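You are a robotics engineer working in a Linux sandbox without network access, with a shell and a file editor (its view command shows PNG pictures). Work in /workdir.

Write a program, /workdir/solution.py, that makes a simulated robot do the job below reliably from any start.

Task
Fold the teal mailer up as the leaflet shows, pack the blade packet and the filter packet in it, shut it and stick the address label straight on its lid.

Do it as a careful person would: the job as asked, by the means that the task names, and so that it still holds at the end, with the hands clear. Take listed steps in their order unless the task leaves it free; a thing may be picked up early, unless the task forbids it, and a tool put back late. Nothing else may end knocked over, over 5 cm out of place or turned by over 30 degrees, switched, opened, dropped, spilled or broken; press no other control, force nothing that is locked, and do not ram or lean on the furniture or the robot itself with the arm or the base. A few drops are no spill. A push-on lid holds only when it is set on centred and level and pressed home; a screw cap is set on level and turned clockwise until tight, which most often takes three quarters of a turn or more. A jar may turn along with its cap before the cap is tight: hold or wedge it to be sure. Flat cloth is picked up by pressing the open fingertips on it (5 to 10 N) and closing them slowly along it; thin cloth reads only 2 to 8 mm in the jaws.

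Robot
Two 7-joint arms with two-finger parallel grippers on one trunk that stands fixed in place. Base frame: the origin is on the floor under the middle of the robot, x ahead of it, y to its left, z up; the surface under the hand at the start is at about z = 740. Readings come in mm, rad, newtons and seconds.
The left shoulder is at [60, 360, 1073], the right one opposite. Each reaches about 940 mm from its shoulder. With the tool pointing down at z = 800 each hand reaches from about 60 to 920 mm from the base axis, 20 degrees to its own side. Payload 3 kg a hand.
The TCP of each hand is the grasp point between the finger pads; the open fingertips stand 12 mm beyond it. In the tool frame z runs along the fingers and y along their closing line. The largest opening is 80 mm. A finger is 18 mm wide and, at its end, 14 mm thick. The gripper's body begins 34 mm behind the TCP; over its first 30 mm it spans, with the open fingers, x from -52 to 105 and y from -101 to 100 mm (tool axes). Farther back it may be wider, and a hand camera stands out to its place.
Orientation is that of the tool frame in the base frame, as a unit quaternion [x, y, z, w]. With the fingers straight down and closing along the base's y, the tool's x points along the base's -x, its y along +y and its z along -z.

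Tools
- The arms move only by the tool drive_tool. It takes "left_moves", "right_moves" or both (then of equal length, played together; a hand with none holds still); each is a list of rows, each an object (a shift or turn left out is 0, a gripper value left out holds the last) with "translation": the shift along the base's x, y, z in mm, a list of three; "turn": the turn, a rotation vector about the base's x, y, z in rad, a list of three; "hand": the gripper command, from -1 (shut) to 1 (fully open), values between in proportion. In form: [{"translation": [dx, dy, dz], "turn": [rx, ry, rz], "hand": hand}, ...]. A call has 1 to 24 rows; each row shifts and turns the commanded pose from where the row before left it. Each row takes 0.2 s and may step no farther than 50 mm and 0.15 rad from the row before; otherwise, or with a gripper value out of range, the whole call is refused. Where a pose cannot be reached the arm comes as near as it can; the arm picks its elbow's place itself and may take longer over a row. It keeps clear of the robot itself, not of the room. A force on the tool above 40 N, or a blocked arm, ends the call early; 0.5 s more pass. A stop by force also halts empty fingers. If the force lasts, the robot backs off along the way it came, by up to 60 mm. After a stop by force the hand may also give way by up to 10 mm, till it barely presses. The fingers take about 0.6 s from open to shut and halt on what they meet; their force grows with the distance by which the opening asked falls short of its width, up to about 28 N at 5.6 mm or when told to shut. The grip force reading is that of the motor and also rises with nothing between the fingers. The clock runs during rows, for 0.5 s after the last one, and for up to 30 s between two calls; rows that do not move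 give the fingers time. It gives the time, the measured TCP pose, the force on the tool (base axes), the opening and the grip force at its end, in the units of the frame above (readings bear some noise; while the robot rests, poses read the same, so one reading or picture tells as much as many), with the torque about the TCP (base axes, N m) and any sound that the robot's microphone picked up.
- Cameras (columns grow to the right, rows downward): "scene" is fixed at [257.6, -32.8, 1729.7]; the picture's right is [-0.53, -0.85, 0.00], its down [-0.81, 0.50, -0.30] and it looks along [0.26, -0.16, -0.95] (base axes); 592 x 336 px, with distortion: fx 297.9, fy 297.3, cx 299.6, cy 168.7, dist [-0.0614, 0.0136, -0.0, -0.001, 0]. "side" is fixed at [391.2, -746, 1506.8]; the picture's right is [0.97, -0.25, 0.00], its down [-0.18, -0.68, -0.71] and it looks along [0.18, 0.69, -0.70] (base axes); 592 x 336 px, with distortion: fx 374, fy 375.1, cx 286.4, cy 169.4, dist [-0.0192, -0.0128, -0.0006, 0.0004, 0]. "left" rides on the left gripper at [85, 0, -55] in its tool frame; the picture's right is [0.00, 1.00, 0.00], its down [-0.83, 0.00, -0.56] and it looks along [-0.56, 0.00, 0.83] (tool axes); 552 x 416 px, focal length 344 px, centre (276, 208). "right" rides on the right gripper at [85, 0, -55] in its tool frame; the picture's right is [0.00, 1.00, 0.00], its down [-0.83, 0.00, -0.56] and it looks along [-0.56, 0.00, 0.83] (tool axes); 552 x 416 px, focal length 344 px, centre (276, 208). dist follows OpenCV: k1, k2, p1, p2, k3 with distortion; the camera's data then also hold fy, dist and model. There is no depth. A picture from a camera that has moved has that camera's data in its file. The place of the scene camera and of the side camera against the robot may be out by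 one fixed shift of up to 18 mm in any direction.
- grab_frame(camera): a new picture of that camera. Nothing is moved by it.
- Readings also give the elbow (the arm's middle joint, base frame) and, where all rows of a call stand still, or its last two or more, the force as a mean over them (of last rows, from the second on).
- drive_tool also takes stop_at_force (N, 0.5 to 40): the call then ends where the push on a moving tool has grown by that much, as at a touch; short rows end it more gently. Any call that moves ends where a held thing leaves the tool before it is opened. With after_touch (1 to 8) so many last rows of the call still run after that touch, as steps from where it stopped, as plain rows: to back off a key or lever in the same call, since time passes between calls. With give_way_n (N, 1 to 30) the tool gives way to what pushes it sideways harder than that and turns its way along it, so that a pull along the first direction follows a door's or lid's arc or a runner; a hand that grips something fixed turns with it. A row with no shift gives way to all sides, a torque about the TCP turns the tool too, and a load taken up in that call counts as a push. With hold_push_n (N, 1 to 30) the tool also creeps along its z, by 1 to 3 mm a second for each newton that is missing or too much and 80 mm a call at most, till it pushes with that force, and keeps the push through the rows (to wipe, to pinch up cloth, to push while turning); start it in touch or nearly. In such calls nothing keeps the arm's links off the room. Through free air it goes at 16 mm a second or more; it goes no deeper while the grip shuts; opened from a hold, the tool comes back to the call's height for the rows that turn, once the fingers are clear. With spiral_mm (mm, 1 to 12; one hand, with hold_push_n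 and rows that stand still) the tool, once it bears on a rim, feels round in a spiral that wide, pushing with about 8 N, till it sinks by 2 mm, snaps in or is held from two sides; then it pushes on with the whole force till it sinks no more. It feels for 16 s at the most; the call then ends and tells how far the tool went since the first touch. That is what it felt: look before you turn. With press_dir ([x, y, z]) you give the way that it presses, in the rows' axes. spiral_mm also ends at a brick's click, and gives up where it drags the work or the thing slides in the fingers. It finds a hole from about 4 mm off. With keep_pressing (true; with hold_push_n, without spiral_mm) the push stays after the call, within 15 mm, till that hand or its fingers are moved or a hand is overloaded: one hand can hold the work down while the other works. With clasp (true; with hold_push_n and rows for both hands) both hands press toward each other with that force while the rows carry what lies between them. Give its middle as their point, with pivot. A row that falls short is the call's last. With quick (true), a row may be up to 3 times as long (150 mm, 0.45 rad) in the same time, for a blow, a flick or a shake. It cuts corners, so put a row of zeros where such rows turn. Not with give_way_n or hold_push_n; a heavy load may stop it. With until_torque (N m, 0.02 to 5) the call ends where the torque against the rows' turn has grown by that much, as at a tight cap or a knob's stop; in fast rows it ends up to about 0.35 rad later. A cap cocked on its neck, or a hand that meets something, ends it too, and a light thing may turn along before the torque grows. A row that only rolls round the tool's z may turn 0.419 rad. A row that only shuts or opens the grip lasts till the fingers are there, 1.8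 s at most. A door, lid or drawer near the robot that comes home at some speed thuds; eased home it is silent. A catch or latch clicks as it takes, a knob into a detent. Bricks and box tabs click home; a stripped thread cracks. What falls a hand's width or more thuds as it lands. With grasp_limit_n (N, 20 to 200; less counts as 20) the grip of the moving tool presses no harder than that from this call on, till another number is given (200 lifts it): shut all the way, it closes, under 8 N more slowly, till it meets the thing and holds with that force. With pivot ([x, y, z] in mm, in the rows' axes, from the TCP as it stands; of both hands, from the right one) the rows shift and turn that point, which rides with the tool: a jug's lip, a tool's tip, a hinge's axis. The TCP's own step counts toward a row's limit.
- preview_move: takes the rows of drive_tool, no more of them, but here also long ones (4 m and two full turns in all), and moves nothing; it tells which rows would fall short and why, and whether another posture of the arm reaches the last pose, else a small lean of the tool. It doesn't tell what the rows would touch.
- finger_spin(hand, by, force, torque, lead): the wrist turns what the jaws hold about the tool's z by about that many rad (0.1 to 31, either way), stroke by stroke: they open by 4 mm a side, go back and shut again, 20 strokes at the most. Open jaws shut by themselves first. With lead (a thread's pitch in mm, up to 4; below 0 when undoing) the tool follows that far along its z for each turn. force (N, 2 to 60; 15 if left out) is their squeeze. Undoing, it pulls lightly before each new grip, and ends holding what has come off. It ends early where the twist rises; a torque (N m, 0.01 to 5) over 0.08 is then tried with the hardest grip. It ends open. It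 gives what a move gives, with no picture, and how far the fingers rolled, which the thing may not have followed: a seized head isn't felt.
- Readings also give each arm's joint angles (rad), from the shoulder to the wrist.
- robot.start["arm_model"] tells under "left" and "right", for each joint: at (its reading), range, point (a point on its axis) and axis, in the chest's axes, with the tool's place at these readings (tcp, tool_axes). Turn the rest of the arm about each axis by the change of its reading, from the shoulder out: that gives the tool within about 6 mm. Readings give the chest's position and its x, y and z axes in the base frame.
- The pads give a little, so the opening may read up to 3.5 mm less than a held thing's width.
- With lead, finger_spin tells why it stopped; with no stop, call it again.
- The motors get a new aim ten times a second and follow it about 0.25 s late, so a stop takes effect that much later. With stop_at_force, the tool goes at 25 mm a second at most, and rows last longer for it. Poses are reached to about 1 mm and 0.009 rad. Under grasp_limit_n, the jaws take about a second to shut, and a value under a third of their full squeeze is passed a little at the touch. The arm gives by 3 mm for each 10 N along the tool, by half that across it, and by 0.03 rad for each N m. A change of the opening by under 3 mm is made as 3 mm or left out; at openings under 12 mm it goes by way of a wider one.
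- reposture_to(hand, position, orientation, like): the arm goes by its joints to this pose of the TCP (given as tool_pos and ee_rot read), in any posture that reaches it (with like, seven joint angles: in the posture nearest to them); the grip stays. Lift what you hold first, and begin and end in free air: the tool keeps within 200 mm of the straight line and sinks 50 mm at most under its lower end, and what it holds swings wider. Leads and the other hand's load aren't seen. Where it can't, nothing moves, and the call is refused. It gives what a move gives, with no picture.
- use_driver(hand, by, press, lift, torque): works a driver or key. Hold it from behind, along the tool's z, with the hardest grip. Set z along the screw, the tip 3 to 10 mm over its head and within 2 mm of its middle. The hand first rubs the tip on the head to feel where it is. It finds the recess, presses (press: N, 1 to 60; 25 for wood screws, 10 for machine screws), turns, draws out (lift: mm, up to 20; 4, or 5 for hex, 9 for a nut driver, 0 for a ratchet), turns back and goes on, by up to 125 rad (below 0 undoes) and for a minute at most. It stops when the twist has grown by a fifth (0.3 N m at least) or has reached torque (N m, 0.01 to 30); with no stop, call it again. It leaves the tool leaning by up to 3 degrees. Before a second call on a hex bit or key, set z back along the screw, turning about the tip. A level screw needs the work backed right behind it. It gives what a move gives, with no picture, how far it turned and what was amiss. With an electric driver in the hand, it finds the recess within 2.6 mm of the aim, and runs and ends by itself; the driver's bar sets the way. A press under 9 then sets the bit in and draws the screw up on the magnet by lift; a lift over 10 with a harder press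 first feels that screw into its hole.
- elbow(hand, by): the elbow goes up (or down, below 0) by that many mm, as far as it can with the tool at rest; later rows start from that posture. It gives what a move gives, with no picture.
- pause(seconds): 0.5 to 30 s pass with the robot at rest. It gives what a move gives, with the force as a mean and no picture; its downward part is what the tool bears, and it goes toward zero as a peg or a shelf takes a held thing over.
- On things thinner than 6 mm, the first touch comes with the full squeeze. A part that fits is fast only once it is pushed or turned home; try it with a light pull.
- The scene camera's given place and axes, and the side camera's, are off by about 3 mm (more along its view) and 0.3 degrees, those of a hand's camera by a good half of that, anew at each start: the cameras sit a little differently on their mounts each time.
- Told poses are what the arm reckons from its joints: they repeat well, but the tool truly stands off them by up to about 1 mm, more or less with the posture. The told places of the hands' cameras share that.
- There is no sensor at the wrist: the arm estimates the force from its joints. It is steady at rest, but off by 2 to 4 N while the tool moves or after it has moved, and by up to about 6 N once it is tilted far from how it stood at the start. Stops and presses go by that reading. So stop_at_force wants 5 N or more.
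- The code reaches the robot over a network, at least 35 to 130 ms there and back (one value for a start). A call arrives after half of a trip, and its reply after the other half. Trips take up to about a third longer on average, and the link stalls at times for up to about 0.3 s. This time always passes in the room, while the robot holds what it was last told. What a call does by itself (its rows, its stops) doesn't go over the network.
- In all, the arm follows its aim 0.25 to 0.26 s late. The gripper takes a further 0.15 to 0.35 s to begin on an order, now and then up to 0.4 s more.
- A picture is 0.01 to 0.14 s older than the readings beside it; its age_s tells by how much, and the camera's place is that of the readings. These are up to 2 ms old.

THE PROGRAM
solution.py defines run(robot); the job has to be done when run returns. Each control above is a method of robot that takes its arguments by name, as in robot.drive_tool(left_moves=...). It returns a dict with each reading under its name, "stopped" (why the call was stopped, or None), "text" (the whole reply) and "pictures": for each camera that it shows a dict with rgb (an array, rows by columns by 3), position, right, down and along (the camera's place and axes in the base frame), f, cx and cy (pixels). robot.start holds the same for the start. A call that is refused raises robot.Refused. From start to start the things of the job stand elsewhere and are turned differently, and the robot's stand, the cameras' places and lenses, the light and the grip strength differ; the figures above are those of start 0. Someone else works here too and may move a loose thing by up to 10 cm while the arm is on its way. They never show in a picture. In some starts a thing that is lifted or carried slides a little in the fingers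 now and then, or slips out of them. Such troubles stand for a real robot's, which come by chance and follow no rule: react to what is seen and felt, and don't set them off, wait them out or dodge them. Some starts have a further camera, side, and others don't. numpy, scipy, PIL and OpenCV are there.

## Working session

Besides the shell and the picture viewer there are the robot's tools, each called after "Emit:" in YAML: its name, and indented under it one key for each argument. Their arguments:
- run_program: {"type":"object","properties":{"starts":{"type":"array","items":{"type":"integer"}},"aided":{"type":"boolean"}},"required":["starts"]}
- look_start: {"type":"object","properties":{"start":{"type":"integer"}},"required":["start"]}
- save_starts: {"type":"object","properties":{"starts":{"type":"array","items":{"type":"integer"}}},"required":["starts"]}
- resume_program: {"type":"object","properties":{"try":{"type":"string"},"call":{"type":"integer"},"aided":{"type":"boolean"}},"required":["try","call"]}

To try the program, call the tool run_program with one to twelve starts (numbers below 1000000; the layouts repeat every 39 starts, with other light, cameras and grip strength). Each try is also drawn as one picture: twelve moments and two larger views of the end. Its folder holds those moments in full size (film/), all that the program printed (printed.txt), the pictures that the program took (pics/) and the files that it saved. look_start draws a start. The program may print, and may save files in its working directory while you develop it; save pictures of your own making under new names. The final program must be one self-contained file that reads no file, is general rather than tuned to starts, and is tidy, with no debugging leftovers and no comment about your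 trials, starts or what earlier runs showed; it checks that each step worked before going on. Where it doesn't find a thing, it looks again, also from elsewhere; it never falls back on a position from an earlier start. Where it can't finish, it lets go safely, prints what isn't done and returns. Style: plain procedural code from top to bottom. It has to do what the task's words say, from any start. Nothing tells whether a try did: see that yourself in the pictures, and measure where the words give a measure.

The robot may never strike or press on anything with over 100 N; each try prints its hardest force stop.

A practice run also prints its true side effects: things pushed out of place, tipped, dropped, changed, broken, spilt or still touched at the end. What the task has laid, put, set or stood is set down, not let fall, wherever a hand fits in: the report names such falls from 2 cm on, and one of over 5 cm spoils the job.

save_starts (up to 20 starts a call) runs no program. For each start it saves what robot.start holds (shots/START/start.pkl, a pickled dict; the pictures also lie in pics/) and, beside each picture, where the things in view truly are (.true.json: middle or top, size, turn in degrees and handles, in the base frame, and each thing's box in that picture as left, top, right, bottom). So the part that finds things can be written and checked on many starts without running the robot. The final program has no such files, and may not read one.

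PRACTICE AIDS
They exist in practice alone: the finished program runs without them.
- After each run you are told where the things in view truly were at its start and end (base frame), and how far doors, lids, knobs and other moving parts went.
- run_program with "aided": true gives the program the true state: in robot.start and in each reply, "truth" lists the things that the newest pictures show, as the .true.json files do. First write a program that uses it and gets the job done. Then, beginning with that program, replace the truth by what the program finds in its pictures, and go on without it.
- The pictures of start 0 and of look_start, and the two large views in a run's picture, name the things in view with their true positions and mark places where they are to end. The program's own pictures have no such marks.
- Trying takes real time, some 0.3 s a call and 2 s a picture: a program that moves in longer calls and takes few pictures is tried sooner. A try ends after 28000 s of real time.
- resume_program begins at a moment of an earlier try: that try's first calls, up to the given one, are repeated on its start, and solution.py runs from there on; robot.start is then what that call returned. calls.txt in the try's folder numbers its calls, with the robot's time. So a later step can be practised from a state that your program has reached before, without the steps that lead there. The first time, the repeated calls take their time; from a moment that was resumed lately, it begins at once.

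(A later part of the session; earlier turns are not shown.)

View /workdir/out/m.png

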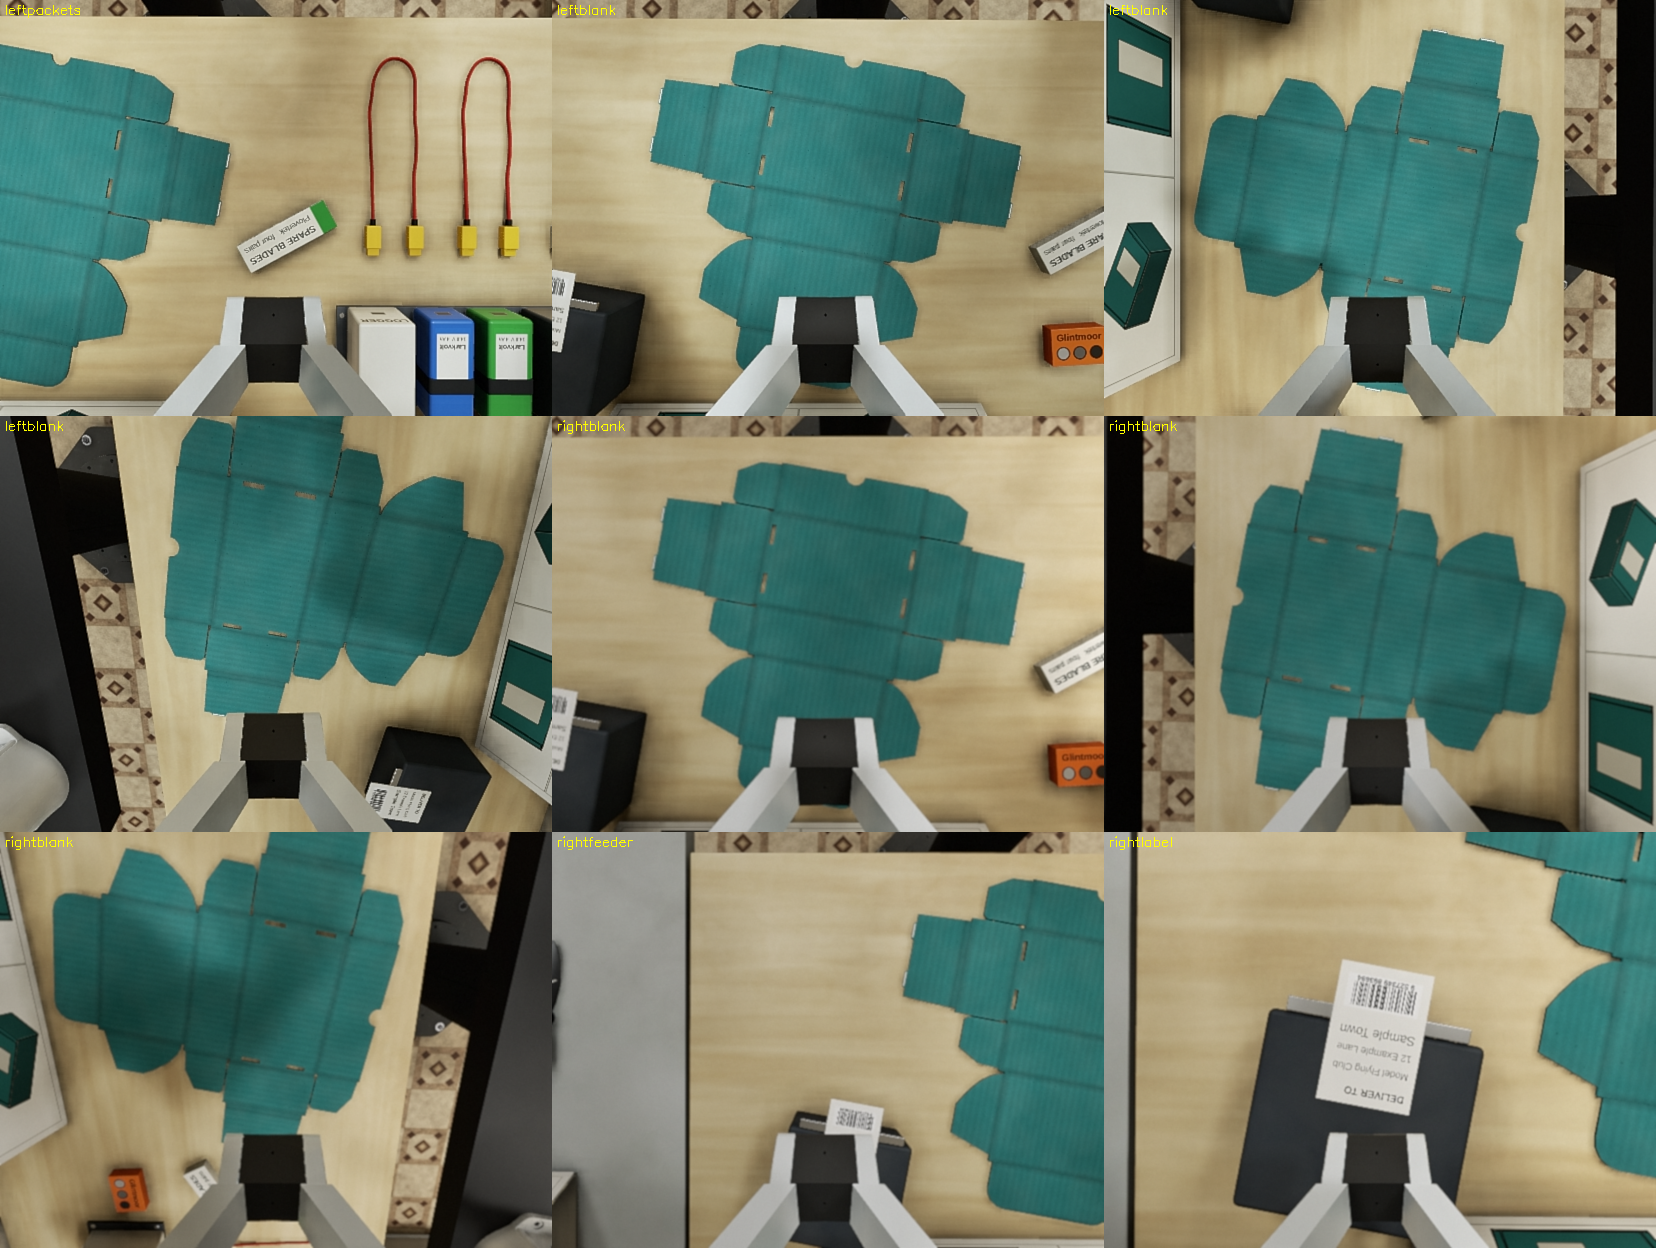

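```bash
cd /workdir; cat dev/lib.py
```

```text
import numpy as np, cv2, json, os
from scipy.spatial.transform import Rotation as Rot, Slerp
S={}
HANDS=('left','right')
def A(*x): return np.array(x,float)
def unit(v): v=np.array(v,float); return v/np.linalg.norm(v)
def init(robot):
    S['robot']=robot; S['pressed']=set(); note(robot.start); S['grip']={'left':None,'right':None}
    sync()
def note(r):
    if 'left_tool_pos' in r: S['last']=r
    if 'truth' in r: S['truth']=r['truth']
    S['ncall']=S.get('ncall',-1)+1
    return r
def meas(h):
    r=S['last']; return np.array(r[h+'_tool_pos'],float),Rot.from_quat(r[h+'_ee_rot'])
def sync(hs=HANDS):
    for h in hs: S[h]=meas(h)
def force(h): return np.array(S['last'][h+'_ft_force'])
def T(name):
    for t in S['truth']:
        if t['name']==name or t['name']=='teal mailer '+name: return t
def angles():
    return ' '.join('%s=%.0f'%(''.join(w[0] for w in t['name'].split()[2:]) if t['name']!='teal mailer lid' else 'lid',t['now']) for t in sorted(S['truth'],key=lambda t:t['name']) if 'now' in t and 'mailer' in t['name'] and abs(t['now'])>2.5)
def set_frame(c,yaw):
    S['c']=A(c[0],c[1],740); S['Rm']=Rot.from_euler('z',yaw,degrees=True)
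def W(p): return S['c']+S['Rm'].apply(p)
def M(p): return S['Rm'].inv().apply(np.array(p)-S['c'])
def ori(z,x):
    "tool orientation in the mailer frame from approach z and rough x"
    z=unit(z); x=np.array(x,float); x=unit(x-z*(x@z))
    return Rot.from_matrix(np.c_[x,np.cross(z,x),z])
def pose(p,R,tip=(0,0,0)):
    "base-frame TCP pose that puts the tool point tip at mailer point p"
    Rw=S['Rm']*R
    return W(p)-Rw.apply(tip),Rw
def rows_for(h,wps,ns):
    p,R=S[h]; rows=[]
    for w,n in zip(wps,ns):
        if w is None: rows+=[{} for _ in range(n)]; continue
        dp=(w[0]-p)/n; dv=(w[1]*R.inv()).as_rotvec()/n
        for i in range(n):
            row={'translation':dp.tolist(),'turn':dv.tolist()}
            if len(w)>2 and w[2] is not None: row['hand']=float(np.clip(w[2]/40-1,-1,1))
            rows.append(row)
        p,R=w[0],w[1]
    return rows,(p,R)
def move(left=None,right=None,step=40,turn=0.13,hold=0,quiet=False,**kw):
    plan={h:(w if isinstance(w,list) else [w]) for h,w in(('left',left),('right',right)) if w is not None}
    m=max(len(w) for w in plan.values()); ns=[1]*m
    for h,wps in plan.items():
        wps+=[None]*(m-len(wps)); p,R=S[h]
        for i,w in enumerate(wps):
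            if w is None: continue
            ns[i]=max(ns[i],int(np.ceil(np.linalg.norm(w[0]-p)/step)),int(np.ceil((w[1]*R.inv()).magnitude()/turn))); p,R=w[0],w[1]
    rows={};end={}
    for h in plan: rows[h],end[h]=rows_for(h,plan[h],ns); rows[h]+=[{}]*hold
    N=sum(ns)+hold
    for k in range(0,N,24):
        r=note(S['robot'].drive_tool(**{h+'_moves':rows[h][k:k+24] for h in plan},**kw))
        if r['stopped'] or 'out of reach' in r['text']: break
    if r['stopped']:
        sync(plan); print('  STOP',r['stopped'][:70]); S['stops']=S.get('stops',0)+1
        if S['stops']>2: show('abort'); raise SystemExit
    elif 'out of reach' in r['text']:
        sync(plan); print('  REACH',extra(r)); show('abort'); raise SystemExit
    else:
        for h in plan:
            S[h]=end[h]
            if h in S['pressed'] and np.linalg.norm(force(h))<6 and not kw.get('hold_push_n'): S['pressed'].discard(h); sync([h])
    for h in plan:
        e=meas(h)[0]-S[h][0]; a=(meas(h)[1]*S[h][1].inv()).magnitude()
        if np.linalg.norm(e)>4 or a>0.04: print('  SHORT',h,np.round(S['Rm'].inv().apply(e),1),round(a,3),extra(r)) if not quiet else None
    if 'sound' in r['text']: print('  ',extra(r))
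    return r
def extra(r):
    return [l for l in r['text'].split('\n') if not l.startswith(('stops so far','stopped in','time:','left_','right_','chest ','left joints allow','right joints allow'))]
def show(tag='',hs=HANDS):
    s=tag
    for h in hs:
        p,R=meas(h); s+=' | %s tip%s F%s g%.1f'%(h[0],np.round(M(p+R.apply([0,0,12])),1).tolist(),np.round(S['Rm'].inv().apply(force(h)),1).tolist(),S['last'][h+'_finger_gap'])
    if S.get('q'): s+=' q'+' '.join(str(np.round(S['last'][h+'_joint angles'],1)) for h in HANDS)
    m=T('teal mailer')
    if m: s+=' | box%s y%s t%s'%(np.round(M(m['centre'])).astype(int).tolist(),m['yaw'],m['tilt'])
    print('%.1f'%S['last']['time'],s,'|',angles())
    with open('log.jsonl','a') as f: f.write(json.dumps({'tag':tag,'n':S['ncall'],'truth':S.get('truth'),'c':S['c'].tolist(),'Rm':S['Rm'].as_quat().tolist(),**{k:v for k,v in S['last'].items() if k.startswith(('left_','right_'))}})+'\n')
def pic(c):
    return note(S['robot'].grab_frame(camera=c))
def pause(t=0.5): return note(S['robot'].pause(seconds=t))
def lean(deg,az):
    "approach vector of a tool whose body leans deg towards azimuth az"
    d,a=np.radians(deg),np.radians(az); return A(-np.sin(d)*np.cos(a),-np.sin(d)*np.sin(a),-np.cos(d))
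TIP=A(0,0,12)
def refit():
    "frame from the truth"
    m=T('teal mailer'); yaw=m['yaw']
    for n,s in(('right outer wall',1),('left outer wall',-1)):
        pass
    a,b=T('right outer wall'),T('left outer wall')
    if a and b:
        d=np.array(a['pivot'])-b['pivot']; yaw=np.degrees(np.arctan2(d[1],d[0]))
    set_frame(m['centre'],yaw)
def ang(n):
    t=T(n); return t['now'] if t else None
def press(h,n,dirn=(0,0,-1),rows=4,keep=False):
    r=note(S['robot'].drive_tool(**{h+'_moves':[{}]*rows},hold_push_n=n,press_dir=S['Rm'].apply(dirn).tolist(),keep_pressing=keep))
    if r['stopped'] or extra(r): print('  press',r['stopped'],extra(r))
    sync([h]); S['pressed'].add(h); return r
def tipat(p,n,R,g=0):
    "pose with the fingertips' end face centred over p and just touching the plane through p that is pushed along n"
    n=unit(n); k=R.inv().apply(n); h=9*abs(k[0])+(14+g/2)*abs(k[1])
    return pose(np.array(p,float)-n*h,R,TIP)
def rectp(u0,u1,v0,v1): return [(u0,v0),(u1,v0),(u1,v1),(u0,v1)]
PAN={'base':(None,None,None,rectp(-87,87,-53,53)),
 'fw':('base',(0,-54),(-1,0),rectp(-85,85,-112,-55)),
 'bw':('base',(0,54),(1,0),rectp(-85,85,55,111)),
 'lid':('bw',(0,112),(1,0),rectp(-77,77,113,216)),
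 'tf':('lid',(0,216.6),(1,0),[(-72,218),(72,218),(72,252),(58,267),(-58,267),(-72,252)])}
for s,n in((1,'r'),(-1,'l')):
    mir=lambda p:[(s*x,y) for x,y in p]
    PAN[n+'fe']=('fw',(s*85,0),(0,-s),mir([(86,-57),(133,-57),(133,-95),(110,-108),(86,-110)]))
    PAN[n+'be']=('bw',(s*85,0),(0,-s),mir([(86,57),(133,57),(133,95),(110,108),(86,110)]))
    PAN[n+'ow']=('base',(s*88.2,0),(0,-s),mir(rectp(89,146,-55,55)))
    PAN[n+'wt']=(n+'ow',(s*146.3,0),(0,-s),mir(rectp(146.3,153.1,-51,51)))
    PAN[n+'iw']=(n+'wt',(s*153.1,0),(0,-s),mir([(154,-51),(208,-47),(208,47),(154,51)]))
    PAN[n+'lw']=('lid',(s*77,0),(0,-s),mir([(78,114),(90,118),(100,124),(112,138),(125,161),(125,195),(78,210)]))
def frame(name,ang):
    par,pv,ax,_=PAN[name]
    if par is None: return Rot.identity(),A(0,0,1.5)
    R0,t0=frame(par,ang); R=Rot.from_rotvec(np.radians(ang.get(name,0))*A(*ax,0)); p=A(*pv,0)
    return R0*R,t0+R0.apply(p-R.apply(p))
def finger_points(g=0):
    P=[]
    for z in np.arange(12,-25,-1.5):
        w=14+max(0,-6-z)*12/18; d=9+max(0,-6-z)/9
        P+=[(x*d,y*(w+g/2),z-12) for x in np.linspace(-1,1,7) for y in np.linspace(-1,1,9) if abs(x)==1 or abs(y)==1]
    return np.array(P)
def touch(name,ang,spot,R,face=-1,gap=0):
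    "fingertip position (mailer frame) that just touches the panel's outer (-1) or inner (+1) face with its centre over spot"
    Rp,tp=frame(name,ang); Q=(Rp.inv()*R).apply(finger_points())+A(*spot,0)
    poly=np.array(PAN[name][3],np.float32)
    on=[cv2.pointPolygonTest(poly,(float(q[0]),float(q[1])),False)>=0 for q in Q]
    return tp+Rp.apply(A(*spot,face*(1.5+gap+(-face*Q[on,2]).max())))
def at(p,R,g=None): return (*pose(p,R,TIP),g)
def tip(h):
    p,R=S[h]; return M(p+R.apply(TIP))
def rot(h): return S['Rm'].inv()*S[h][1]
def shift(h,d,g=None): return (S[h][0]+S['Rm'].apply(d),S[h][1],g)
DOWN=ori([0,0,-1],[0,-1,0])
def hold(h,p,R,n=20,g=None,keep=True):
    "press on the card under fingertip position p"
    low=R.apply(finger_points(S['last'][h+'_finger_gap'] if g is None else g))[:,2].min()
    move(**{h:at(A(p[0],p[1],3-low+3),R,g)},step=25)
    press(h,n,rows=6,keep=keep)
def drag(h,c,yaw,n=8):
    "slide the pressed blank to centre c, yaw"
    p,R=tip(h),rot(h); set_frame(c,yaw)
    move(**{h:at(p,R)},step=8,turn=0.05,hold_push_n=n,press_dir=[0,0,-1],quiet=True); sync([h])

OUT={'left':-1,'right':1}
def side(h): return OUT[h]*(1 if S['Rm'].apply([1,0,0])[1]<0 else -1)
def yaw(): return S['Rm'].as_euler('zyx',degrees=True)[0]
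OTHER={'left':'right','right':'left'}
def tool(cam,lean=0,toward=0,s=1):
    "camera azimuth, lean and its azimuth in the mailer frame; s=-1 mirrors"
    if s<0: cam,toward=180-cam,180-toward
    c,t=np.radians([cam,toward])
    return Rot.from_rotvec(np.radians(lean)*A(-np.sin(t),np.cos(t),0))*ori([0,0,-1],[np.cos(c),np.sin(c),0])
HOME=Rot.from_quat([0,1,0,0])
def split(h,R):
    "swing and twist from the home orientation, the twist within the wrist's range"
    x,y,z,w=(R*HOME.inv()).as_quat(); t=2*np.arctan2(z,w)*OUT[h]; t=((t+2.1)%(2*np.pi)-2.1)*OUT[h]
    return (R*HOME.inv()*Rot.from_rotvec([0,0,-t])).as_rotvec(),t
def swing(h,w):
    "waypoints to w that turn the wrist the way it can go"
    (p0,R0),(p1,R1)=S[h],w[:2]; (a0,t0),(a1,t1)=split(h,R0),split(h,R1)
    n=int(max(np.linalg.norm(p1-p0)/45,(abs(t1-t0)+np.linalg.norm(a1-a0))/0.14))+1
    return [(p0+k*(p1-p0),Rot.from_rotvec(a0+k*(a1-a0))*Rot.from_rotvec([0,0,t0+k*(t1-t0)])*HOME,w[2]) for k in np.arange(1,n+1)/n]
def fly(**plan): return move(**{h:swing(h,w) for h,w in plan.items()},step=48,turn=0.148)
def turned(h,pivot,rotvec,g=None):
    Q=Rot.from_rotvec(np.radians(rotvec)); return at(A(*pivot)+Q.apply(tip(h)-pivot),Q*rot(h),g)
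```

```bash
cd /workdir; cat dev/ops.py
```

```text
def slide(n=5,**plan):
    move(**plan,step=5,turn=0.05,hold_push_n=n,press_dir=[0,0,-1],quiet=True); sync(plan); S['pressed']|=set(plan)
def pn(h,k): return 'lr'[side(h)>0]+k
def point(name,ang,spot,off=0):
    R,t=frame(name,ang); return t+R.apply(A(*spot,off))
def to_edge(c,yw):
    e=1 if yw<0 else -1
    R={h:ori([0,0,-1],[-side(h),0,0]) for h in HANDS}
    corner={h:A(side(h)*143.5,69*e,0) for h in HANDS}
    off={h:A(side(h)*6,6*e,0) for h in HANDS}
    fly(**{h:at(corner[h]+off[h]+A(0,0,120),R[h],0) for h in HANDS})
    move(**{h:at(corner[h]+off[h]+A(0,0,2.5),R[h],0) for h in HANDS},step=20)
    r=note(S['robot'].drive_tool(left_moves=[{}]*5,right_moves=[{}]*5,hold_push_n=5,press_dir=[0,0,-1])); sync(); show('.down')
    def here(h): return at(A(*corner[h][:2],tip(h)[2]),R[h])
    slide(**{h:here(h) for h in HANDS}); show('.in')
    c0,y0=S['c'][:2].copy(),yaw(); way={h:[] for h in HANDS}
    for k in np.linspace(0,1,5)[1:]:
        set_frame(c0+k*(A(*c)-c0),y0+k*(yw-y0))
        for h in HANDS: way[h].append(here(h))
    slide(**way); show('pushed')
    move(**{h:[shift(h,off[h]*0.4+A(0,0,5)),shift(h,A(0,0,100))] for h in HANDS})
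def hold_card(h,p,R,g,n=24,like=None):
    low=R.apply(finger_points(g))[:,2].min(); z=3-low
    arrive(h,A(*p,z+90),R,g,like) if like else fly(**{h:at(A(*p,z+90),R,g)})
    move(**{h:at(A(*p,z+22),R)},step=25); move(**{h:at(A(*p,z+2),R)},step=4); press(h,n,rows=6,keep=True)
def sweep(h,name,st,spot,R,a,b,step=12,hold=2):
    move(**{h:[at(touch(name,{**st,name:t},spot,R),R) for t in np.linspace(a,b,int(abs(a-b)/9)+2)]},step=step,hold=hold); show('%s %d'%(name,b))
def fold_at_edge(name):
    e,crease,tipv,top,back=(-1,-54,-112,137,82) if name=='fw' else (1,216.6,268,176,70)
    Rh=ori(lean(42,-90*e),[0,e,0]); Rf=ori(lean(44,90*e),[0,-e,0]); u=32*side('left')
    fly(left=at(A(u,tipv+e*23,90),Rf,0))
    hold_card('right',(12*side('right'),crease-e*back),Rh,80); show('held')
    move(left=[at(A(u,tipv+e*23,-18),Rf),at(A(u,tipv-e*9,-20),Rf)],step=15)
    spot=(u,tipv-e*12)
    def sw(a,b): move(left=[at(touch(name,{name:t},spot,Rf),Rf) for t in np.linspace(a,b,int(abs(a-b)/8)+2)],step=10,hold=2); show('%s %d'%(name,b))
    sw(0,60); sw(60,top)
    if name=='fw':
        move(left=[at(touch(name,{name:t},spot,Rf),Rf) for t in(145,152,159,163)],step=2.5,hold=2); show('over'); top=150
    pause(16); show('dwelt'); sw(top,top*0.53)
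    move(left=[shift('left',[0,25*e,10]),shift('left',[40*side('left'),40*e,120])],right=[shift('right',[0,0,30]),shift('right',[0,0,120])]); show('up')
def let_go(h,g=40):
    move(**{h:shift(h,[0,0,0],g)},hold=3); move(**{h:shift(h,-rot(h).apply([0,0,80]))})
def repose(h,w,like):
    note(S['robot'].reposture_to(hand=h,position=w[0].tolist(),orientation=w[1].as_quat().tolist(),like=like)); sync([h])
def park(h): rise(h); repose(h,(A(520,-OUT[h]*300,1000),HOME),[-1.0,-0.3,1.1,2.4,0.4,0.9,-0.1])
def rise(h,z=200):
    if tip(h)[2]<z-20: move(**{h:shift(h,[0,0,z-tip(h)[2]])},step=48)
def arrive(h,p,R,g,like,out=60):
    rise(h); repose(h,at(A(p[0]+side(h)*out,p[1],200),R),like); move(**{h:at(p,R,g)},step=48)
def turn_round(h,name,c,yw):
    park(OTHER[h]); s=side(h); R=tool(180,0,0,s)
    p=A(-s*50,-60,30) if name=='fw' else A(-s*40,212,24)
    fly(**{h:at(p+A(0,0,90),R,44)}); move(**{h:at(p,R)},step=20); move(**{h:at(p,R,0)},hold=4); show('pinched',[h])
    up=A(0,0,180); move(**{h:at(p+up,R)},step=20); show('lifted',[h])
    mid=A(0,45,0); m0,y0=W(mid),yaw(); set_frame(c,yw); m1=W(mid); y1=y0+((yw-y0)*OUT[h])%360*OUT[h]; way=[]
    for k in np.linspace(0,1,13)[1:]:
        y=y0+k*(y1-y0); set_frame(m0+k*(m1-m0)-Rot.from_euler('z',y,degrees=True).apply(mid),y); way.append(at(p+up,R))
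    move(**{h:way},step=25,turn=0.1,hold=3); show('turned',[h])
    move(**{h:at(p,R)},step=15,hold=2); show('set',[h]); let_go(h); show('free',[h])
def about_u(d): return Rot.from_rotvec([np.radians(d),0,0])
def pinch_tuck(h,u,lean=20,tf=104,like=[-0.6,0.5,1.0,2.4,-0.3,0.4,-1.0]):
    s=side(h); R=about_u(tf-90)*tool(0,lean,0,s); p=point('tf',{'tf':tf},(s*u,240))
    arrive(h,p-R.apply([0,0,90]),R,44,like); move(**{h:at(p,R)},step=20)
    move(**{h:at(p,R,0)},hold=4); show('.pinched',[h])
def wing(h):
    s=side(h); o=OTHER[h]; n=pn(h,'lw'); Rh=tool(180,46,0,s)
    fly(**{h:at(A(s*190,150,140),tool(180,30,0,s),0)})
    pinch_tuck(o,20); flat=turned(o,(0,216.6,1.5),(8,0,0))
    move(**{o:shift(o,[0,0,45]),h:at(A(s*160,180,60),Rh)},step=15); show('lift')
    move(**{h:[at(A(s*150,180,10),Rh),at(A(s*111,180,10),Rh)]},step=12)
    move(**{o:flat},step=5); press(o,14,keep=True); show('down')
    def way(a,b): return [at(touch(n,{n:t},(s*114,np.interp(t,[40,90],[180,166])),Rh),Rh) for t in np.linspace(a,b,int(abs(a-b)/9)+2)]
    move(**{h:way(45,100)},step=12); show('100'); move(**{h:way(100,156)},step=12); show('156'); pause(12); move(**{h:way(156,90)},step=15)
    move(**{h:[shift(h,[s*20,0,10]),shift(h,[s*50,0,100])]}); show('up')
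def back_wall(edge,y,d=35,hv=-31):
    pinch_tuck('left',15,22,96,[-0.8,0.7,1.3,2.4,-1.2,0.3,0.0]); carry('left',(edge+112+d,y),90,6)
    hold_card('right',(6*side('right'),hv),tool(-90,18,-175),0,22,[-0.6,0.7,1.1,2.0,-0.8,1.0,-2.3]); show('held')
    p0,R0=tip('left')-A(0,216.6,1.5),rot('left'); v0=M(meas('right')[0]+meas('right')[1].apply(TIP))[1]
    def grip(t,lam,turn):
        Q=Rot.from_rotvec([np.radians(turn),0,0]); return at(point('lid',{'bw':t,'lid':lam-t},(0,216.6))+Q.apply(p0),Q*R0)
    def cam(t): return -np.degrees(np.arctan2(58*np.sin(np.radians(t)),58+d-58*np.cos(np.radians(t))))
    move(left=[grip(t,cam(t),k) for t,k in((4,-4),(8,-8),(12,-12),(16,-15),(20,-17))],step=2,hold_push_n=7,press_dir=[0,0,-1],quiet=True); sync(['left']); S['pressed'].add('left'); show('seesaw')
    move(left=[grip(t,l,k) for t,l,k in((30,-30,-20),(45,-30,-22),(60,-27,-24))],step=4,hold=1); show('tent')
    move(left=[grip(t,l,k) for t,l,k in((80,-21,-24),(100,-12,-22),(120,-3,-18),(139,5,-14))],step=8); show('over')
    pause(15)
    move(left=[grip(t,l,k) for t,l,k in((120,2,-10),(100,0,-5),(80,2,0))],step=10,hold=2); show('back')
    let_go('left'); move(right=shift('right',[0,0,110]),step=25); show('free')
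def pinch_front(h,u=56,lean=26,fw=87):
    s=side(h); R=about_u(90-fw)*tool(0,lean,0,s); p=point('fw',{'fw':fw},(s*u,-88))
    arrive(h,p-R.apply([0,0,85]),R,44,[-0.7,0.6,1.1,2.1,-0.2,0.7,-1.3]); move(**{h:at(p,R)},step=20)
    move(**{h:at(p,R,0)},hold=4); show('.pinched',[h])
def pinch_back(h,u=83,lean=32,z=36):
    s=side(h)
    def grip(bw,g=None): return at(point('bw',{'bw':bw},(s*u,54+z)),about_u(bw-90)*tool(0,lean,0,s),g)
    R=about_u(-14)*tool(0,lean,0,s); p=point('bw',{'bw':76},(s*u,54+z))
    arrive(h,p-R.apply([0,0,85]),R,40,[-0.7,0.6,1.1,2.1,-0.2,0.7,-1.3],out=20); move(**{h:at(p,R)},step=20)
    move(**{h:at(p,R,0)},hold=4); show('.pinched',[h]); move(**{h:grip(89)},step=4,hold=1); show('.upright',[h])
def carry(h,c,yw,up=25):
    p,R=tip(h),rot(h); way=[at(p+A(0,0,up),R)]; set_frame(c,yw)
    move(**{h:way+[at(p+A(0,0,up),R)]},step=20,hold=1); move(**{h:at(p,R)},step=8,hold=2); show('carried',[h])
def back_ear(h,k=0.15):
    s=side(h); n=pn(h,'be'); bw=86
    def grip(a,g=None):
        Rp,tp=frame(n,{'bw':bw,n:a}); R=ori(Rp.apply([-s*k,-1,0]),Rp.apply([s,0,0]))
        return at(tp+Rp.apply([s*114,91,0]),R,g)
    p,R,_=grip(0); p,R=M(p+R.apply(TIP))+A(0,8,0),S['Rm'].inv()*R; arrive(h,p+A(0,0,80),R,56,[-0.7,0.3,0.9,2.4,0,0.5,-1.2]); move(**{h:at(p,R)},step=20); move(**{h:grip(0,0)},hold=4); show('.ear0',[h])
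    move(**{h:[grip(a) for a in np.linspace(0,135,10)[1:]]},hold=2); show('ear',[h]); pause(4)
    move(**{h:[grip(a) for a in(120,105,90,80)]}); move(**{h:shift(h,[0,0,0],24)},hold=3); move(**{h:shift(h,[0,0,70])}); show('.ear up',[h])
def front_ear(h):
    s=side(h); n=pn(h,'fe'); R=tool(-90,10,0,s); st={'fw':87}
    P=[touch(n,{**st,n:a},(s*122,-87),R,gap=(5 if a==-40 else 0)) for a in(-40,-25,-10,5,20,35,50,65,80,95,110,125,140,152)]
    fly(**{h:at(P[0]+A(0,0,80),R,0)}); move(**{h:at(P[0],R)},step=25); show('.ear0',[h])
    move(**{h:[at(p,R) for p in P[1:]]},step=12,hold=2); show('ear',[h]); pause(3)
    move(**{h:[at(p,R) for p in P[-2:6:-1]]+[at(P[7]+A(s*4,0,70),R)]},step=20); show('.ear up',[h])
def flap(h,far=208):
    s=side(h); o=OTHER[h]; v=-8
    def corner(u,z,lean=0,g=0):
        k=np.radians(lean); return at(A(s*(u+(14+g/2)*np.cos(k)),v,z-(14+g/2)*np.sin(k)),tool(-90,lean,0,s),g)
    def arc(r,a,lean): return corner(88+r*np.cos(np.radians(a)),r*np.sin(np.radians(a)),lean)
    fly(**{h:corner(225,125,41)})
    flat=(*S[o],None)
    move(**{o:turned(o,(-s*far,0,0),(0,-s*np.degrees((120 if far>100 else 108)/(far+208)),0)),h:corner(222,66,41)},step=12)
    move(**{h:arc(107,38,41)},step=12); show('tilt')
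    move(**{o:flat},step=5); press(o,8,rows=4,keep=True); show('.down')
    move(**{h:[arc(104,a,41*(90-a)/52) for a in np.linspace(46,90,6)]},step=12); show('raised')
    roll(h)
def roll(h,v=-8):
    s=side(h); R=tool(-90,0,0,s)
    def on(u,z,g): return at(A(s*u,v,z),R,g)
    def face(u,z,g): return on(u+g/2,z,g)
    if S.get('old',1):
        move(**{h:[face(86,98,10),face(69,85,26),face(56,68,42)]},step=6); show('over')
        move(**{h:[face(56,50,42),face(62,36,34),face(69,28,26)]},step=5); show('down')
    else:
        move(**{h:[face(92,84,0),face(84,76,10),face(77,68,18),face(73,60,22)]},step=4,hold=4); show('over')
        move(**{h:[face(73,54,22),face(73,48,22)]},step=2); show('half')
        move(**{h:[face(72,38,22),face(69,28,26)]},step=4); show('down')
    move(**{h:on(82,21,26)},step=3,hold=2); show('.a',[h])
    move(**{h:on(82,20,16)},hold=3); show('.b',[h])
    move(**{h:on(84.5,20,0)},hold=3); show('.c',[h])
    move(**{h:on(84,20,13)},hold=3); press(h,12); show('.d',[h])
    move(**{h:shift(h,[0,0,0],7)},hold=3); press(h,20); show('.e',[h])
    move(**{h:shift(h,[0,0,0],14)},hold=3); press(h,20); show('shut',[h])
    move(**{h:shift(h,[0,0,4],24)},hold=3); move(**{h:shift(h,[0,0,80])}); show('off')
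def pack_one(name,width,across,cam,spot,h='left'):
    t=T(name); p=M(t['centre']); a=t['yaw']-yaw()+(0 if across else 90)
    a=cam+(a-cam+90)%180-90; R=tool(a)
    fly(**{h:at(A(p[0],p[1],130),R,80)}); move(**{h:at(A(p[0],p[1],6),R)},step=25); move(**{h:shift(h,[0,0,0],0)},hold=4); show('.gripped',[h])
    move(**{h:at(A(p[0],p[1],150),R)},step=30); R=tool(cam)
    fly(**{h:at(A(*spot,150),R)}); move(**{h:[at(A(*spot,60),R),at(A(*spot,17),R)]},step=15); show('in',[h])
    move(**{h:shift(h,[0,0,0],width+7)},hold=4); move(**{h:shift(h,[0,0,110])},step=30); show('packed',[h]); print([(n,M(T(n)['centre']).round(),T(n)['yaw']) for n in('blade packet','filter packet') if T(n)])
def pack():
    pack_one('blade packet',34,True,0,(0,2))
    R=tool(90); fly(left=at(A(0,-32,127),R,40)); move(left=[at(A(0,-32,50),R),at(A(0,-32,16.5),R)],step=20); move(left=at(A(0,2,16.5),R),step=6,hold=1); show('pushed',['left'])
    move(left=[shift('left',[0,-5,0]),shift('left',[0,-5,120])],step=30)
    pack_one('filter packet',62,False,90,(0,-14))
def shut_lid():
    sa,sb=side('left'),side('right')
    def grip(t,total,g=None):
        st={'bw':91,'lid':t,'tf':total-91-t}; R=about_u(total-90)*tool(0,12,0,sb)
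        return at(point('tf',st,(sb*28,234)),R,g)
    Ra=tool(0,48,0,sa); p=A(sa*79,-36,67.5)
    arrive('left',p+A(sa*10,0,50),Ra,0,[-0.7,0.8,1.1,2.1,-0.2,0.7,-1.3],out=20); move(left=at(p+A(0,0,3),Ra),step=15); press('left',16,rows=6,keep=True); show('held')
    w=grip(-86,99); p=M(w[0]+w[1].apply(TIP)); R=S['Rm'].inv()*w[1]; R=S['Rm'].inv()*w[1]; back=R.apply([0,7*sb,0])*0
    arrive('right',p-R.apply([0,0,70]),R,50,[-0.6,0.5,1.0,2.4,-0.3,0.4,-1.0],out=20); move(right=[at(p-R.apply([0,0,14]),R),at(p-R.apply([0,0,14]),R,20)],step=20,hold=2); move(right=w,step=8); move(right=grip(-86,99,0),hold=3); show('pinched')
    move(right=[grip(t,k) for t,k in((-72,110),(-60,119),(-48,126),(-36,128),(-24,128),(-12,128),(0,128),(12,128),(24,128),(35,128))],step=15); show('upright')
    move(left=[shift('left',[sa*6,0,12]),shift('left',[sa*90,0,60])],step=20)
    move(right=[grip(t,128) for t in(45,55)],step=12); show('forward')
    def block(t,off=0):
        "one fingertip on the lid, the other behind the back wall"
        p1=point('lid',{'bw':91,'lid':t},(sa*25,112+42),-1.5); p2=A(sa*25,55.5,45); d=p2-p1; g=np.linalg.norm(d)
        R=about_u(np.degrees(np.arctan2(d[2],d[1])))*tool(0,10,0,sa)
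        return at((p1+p2)/2-R.apply([0,0,off+1.5]),R,g)
    w=block(55,50); p=M(w[0]+w[1].apply(TIP)); R=S['Rm'].inv()*w[1]
    arrive('left',p,R,w[2],[-0.1,0.7,0.8,2.3,-2.2,0.8,0.8],out=60); move(left=block(55,10),step=20); move(left=block(55),step=3); show('behind')
    let_go('right',60); show('let go')
    Rb=tool(-90,34,-90)
    def guide(t,rel,r,gap=0): return at(touch('tf',{'bw':91,'lid':t,'tf':rel},(sb*10,216.6+r),Rb,gap=gap),Rb,0)
    w=guide(55,40,38,25); fly(right=w); show('above')
    move(right=[guide(55,rel,38) for rel in(45,58,70,82,94,106,116)],step=8,hold=1); show('bent')
    move(left=[block(t) for t in(60,65,70)],right=[guide(t,rel,r) for t,rel,r in((60,116,37),(65,116,32),(70,116,26))],step=3,hold=1); show('entered')
    def top(t,gap=0): return at(touch('lid',{'bw':91,'lid':t},(sb*10,203),Rb,gap=gap),Rb,0)
    move(right=[shift('right',[0,-18,8]),shift('right',[0,-18,45]),top(70,10)],step=15); show('alone')
    move(right=[top(t) for t in(70,76,82,88)],step=4); show('88'); press('right',12,rows=8); show('pressed'); pause(10)
    move(left=shift('left',-rot('left').apply([0,0,80])),step=25)
    move(right=shift('right',[0,0,14]),step=3,hold=3); show('eased'); move(right=shift('right',[0,0,120]),step=15); show('off')
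```

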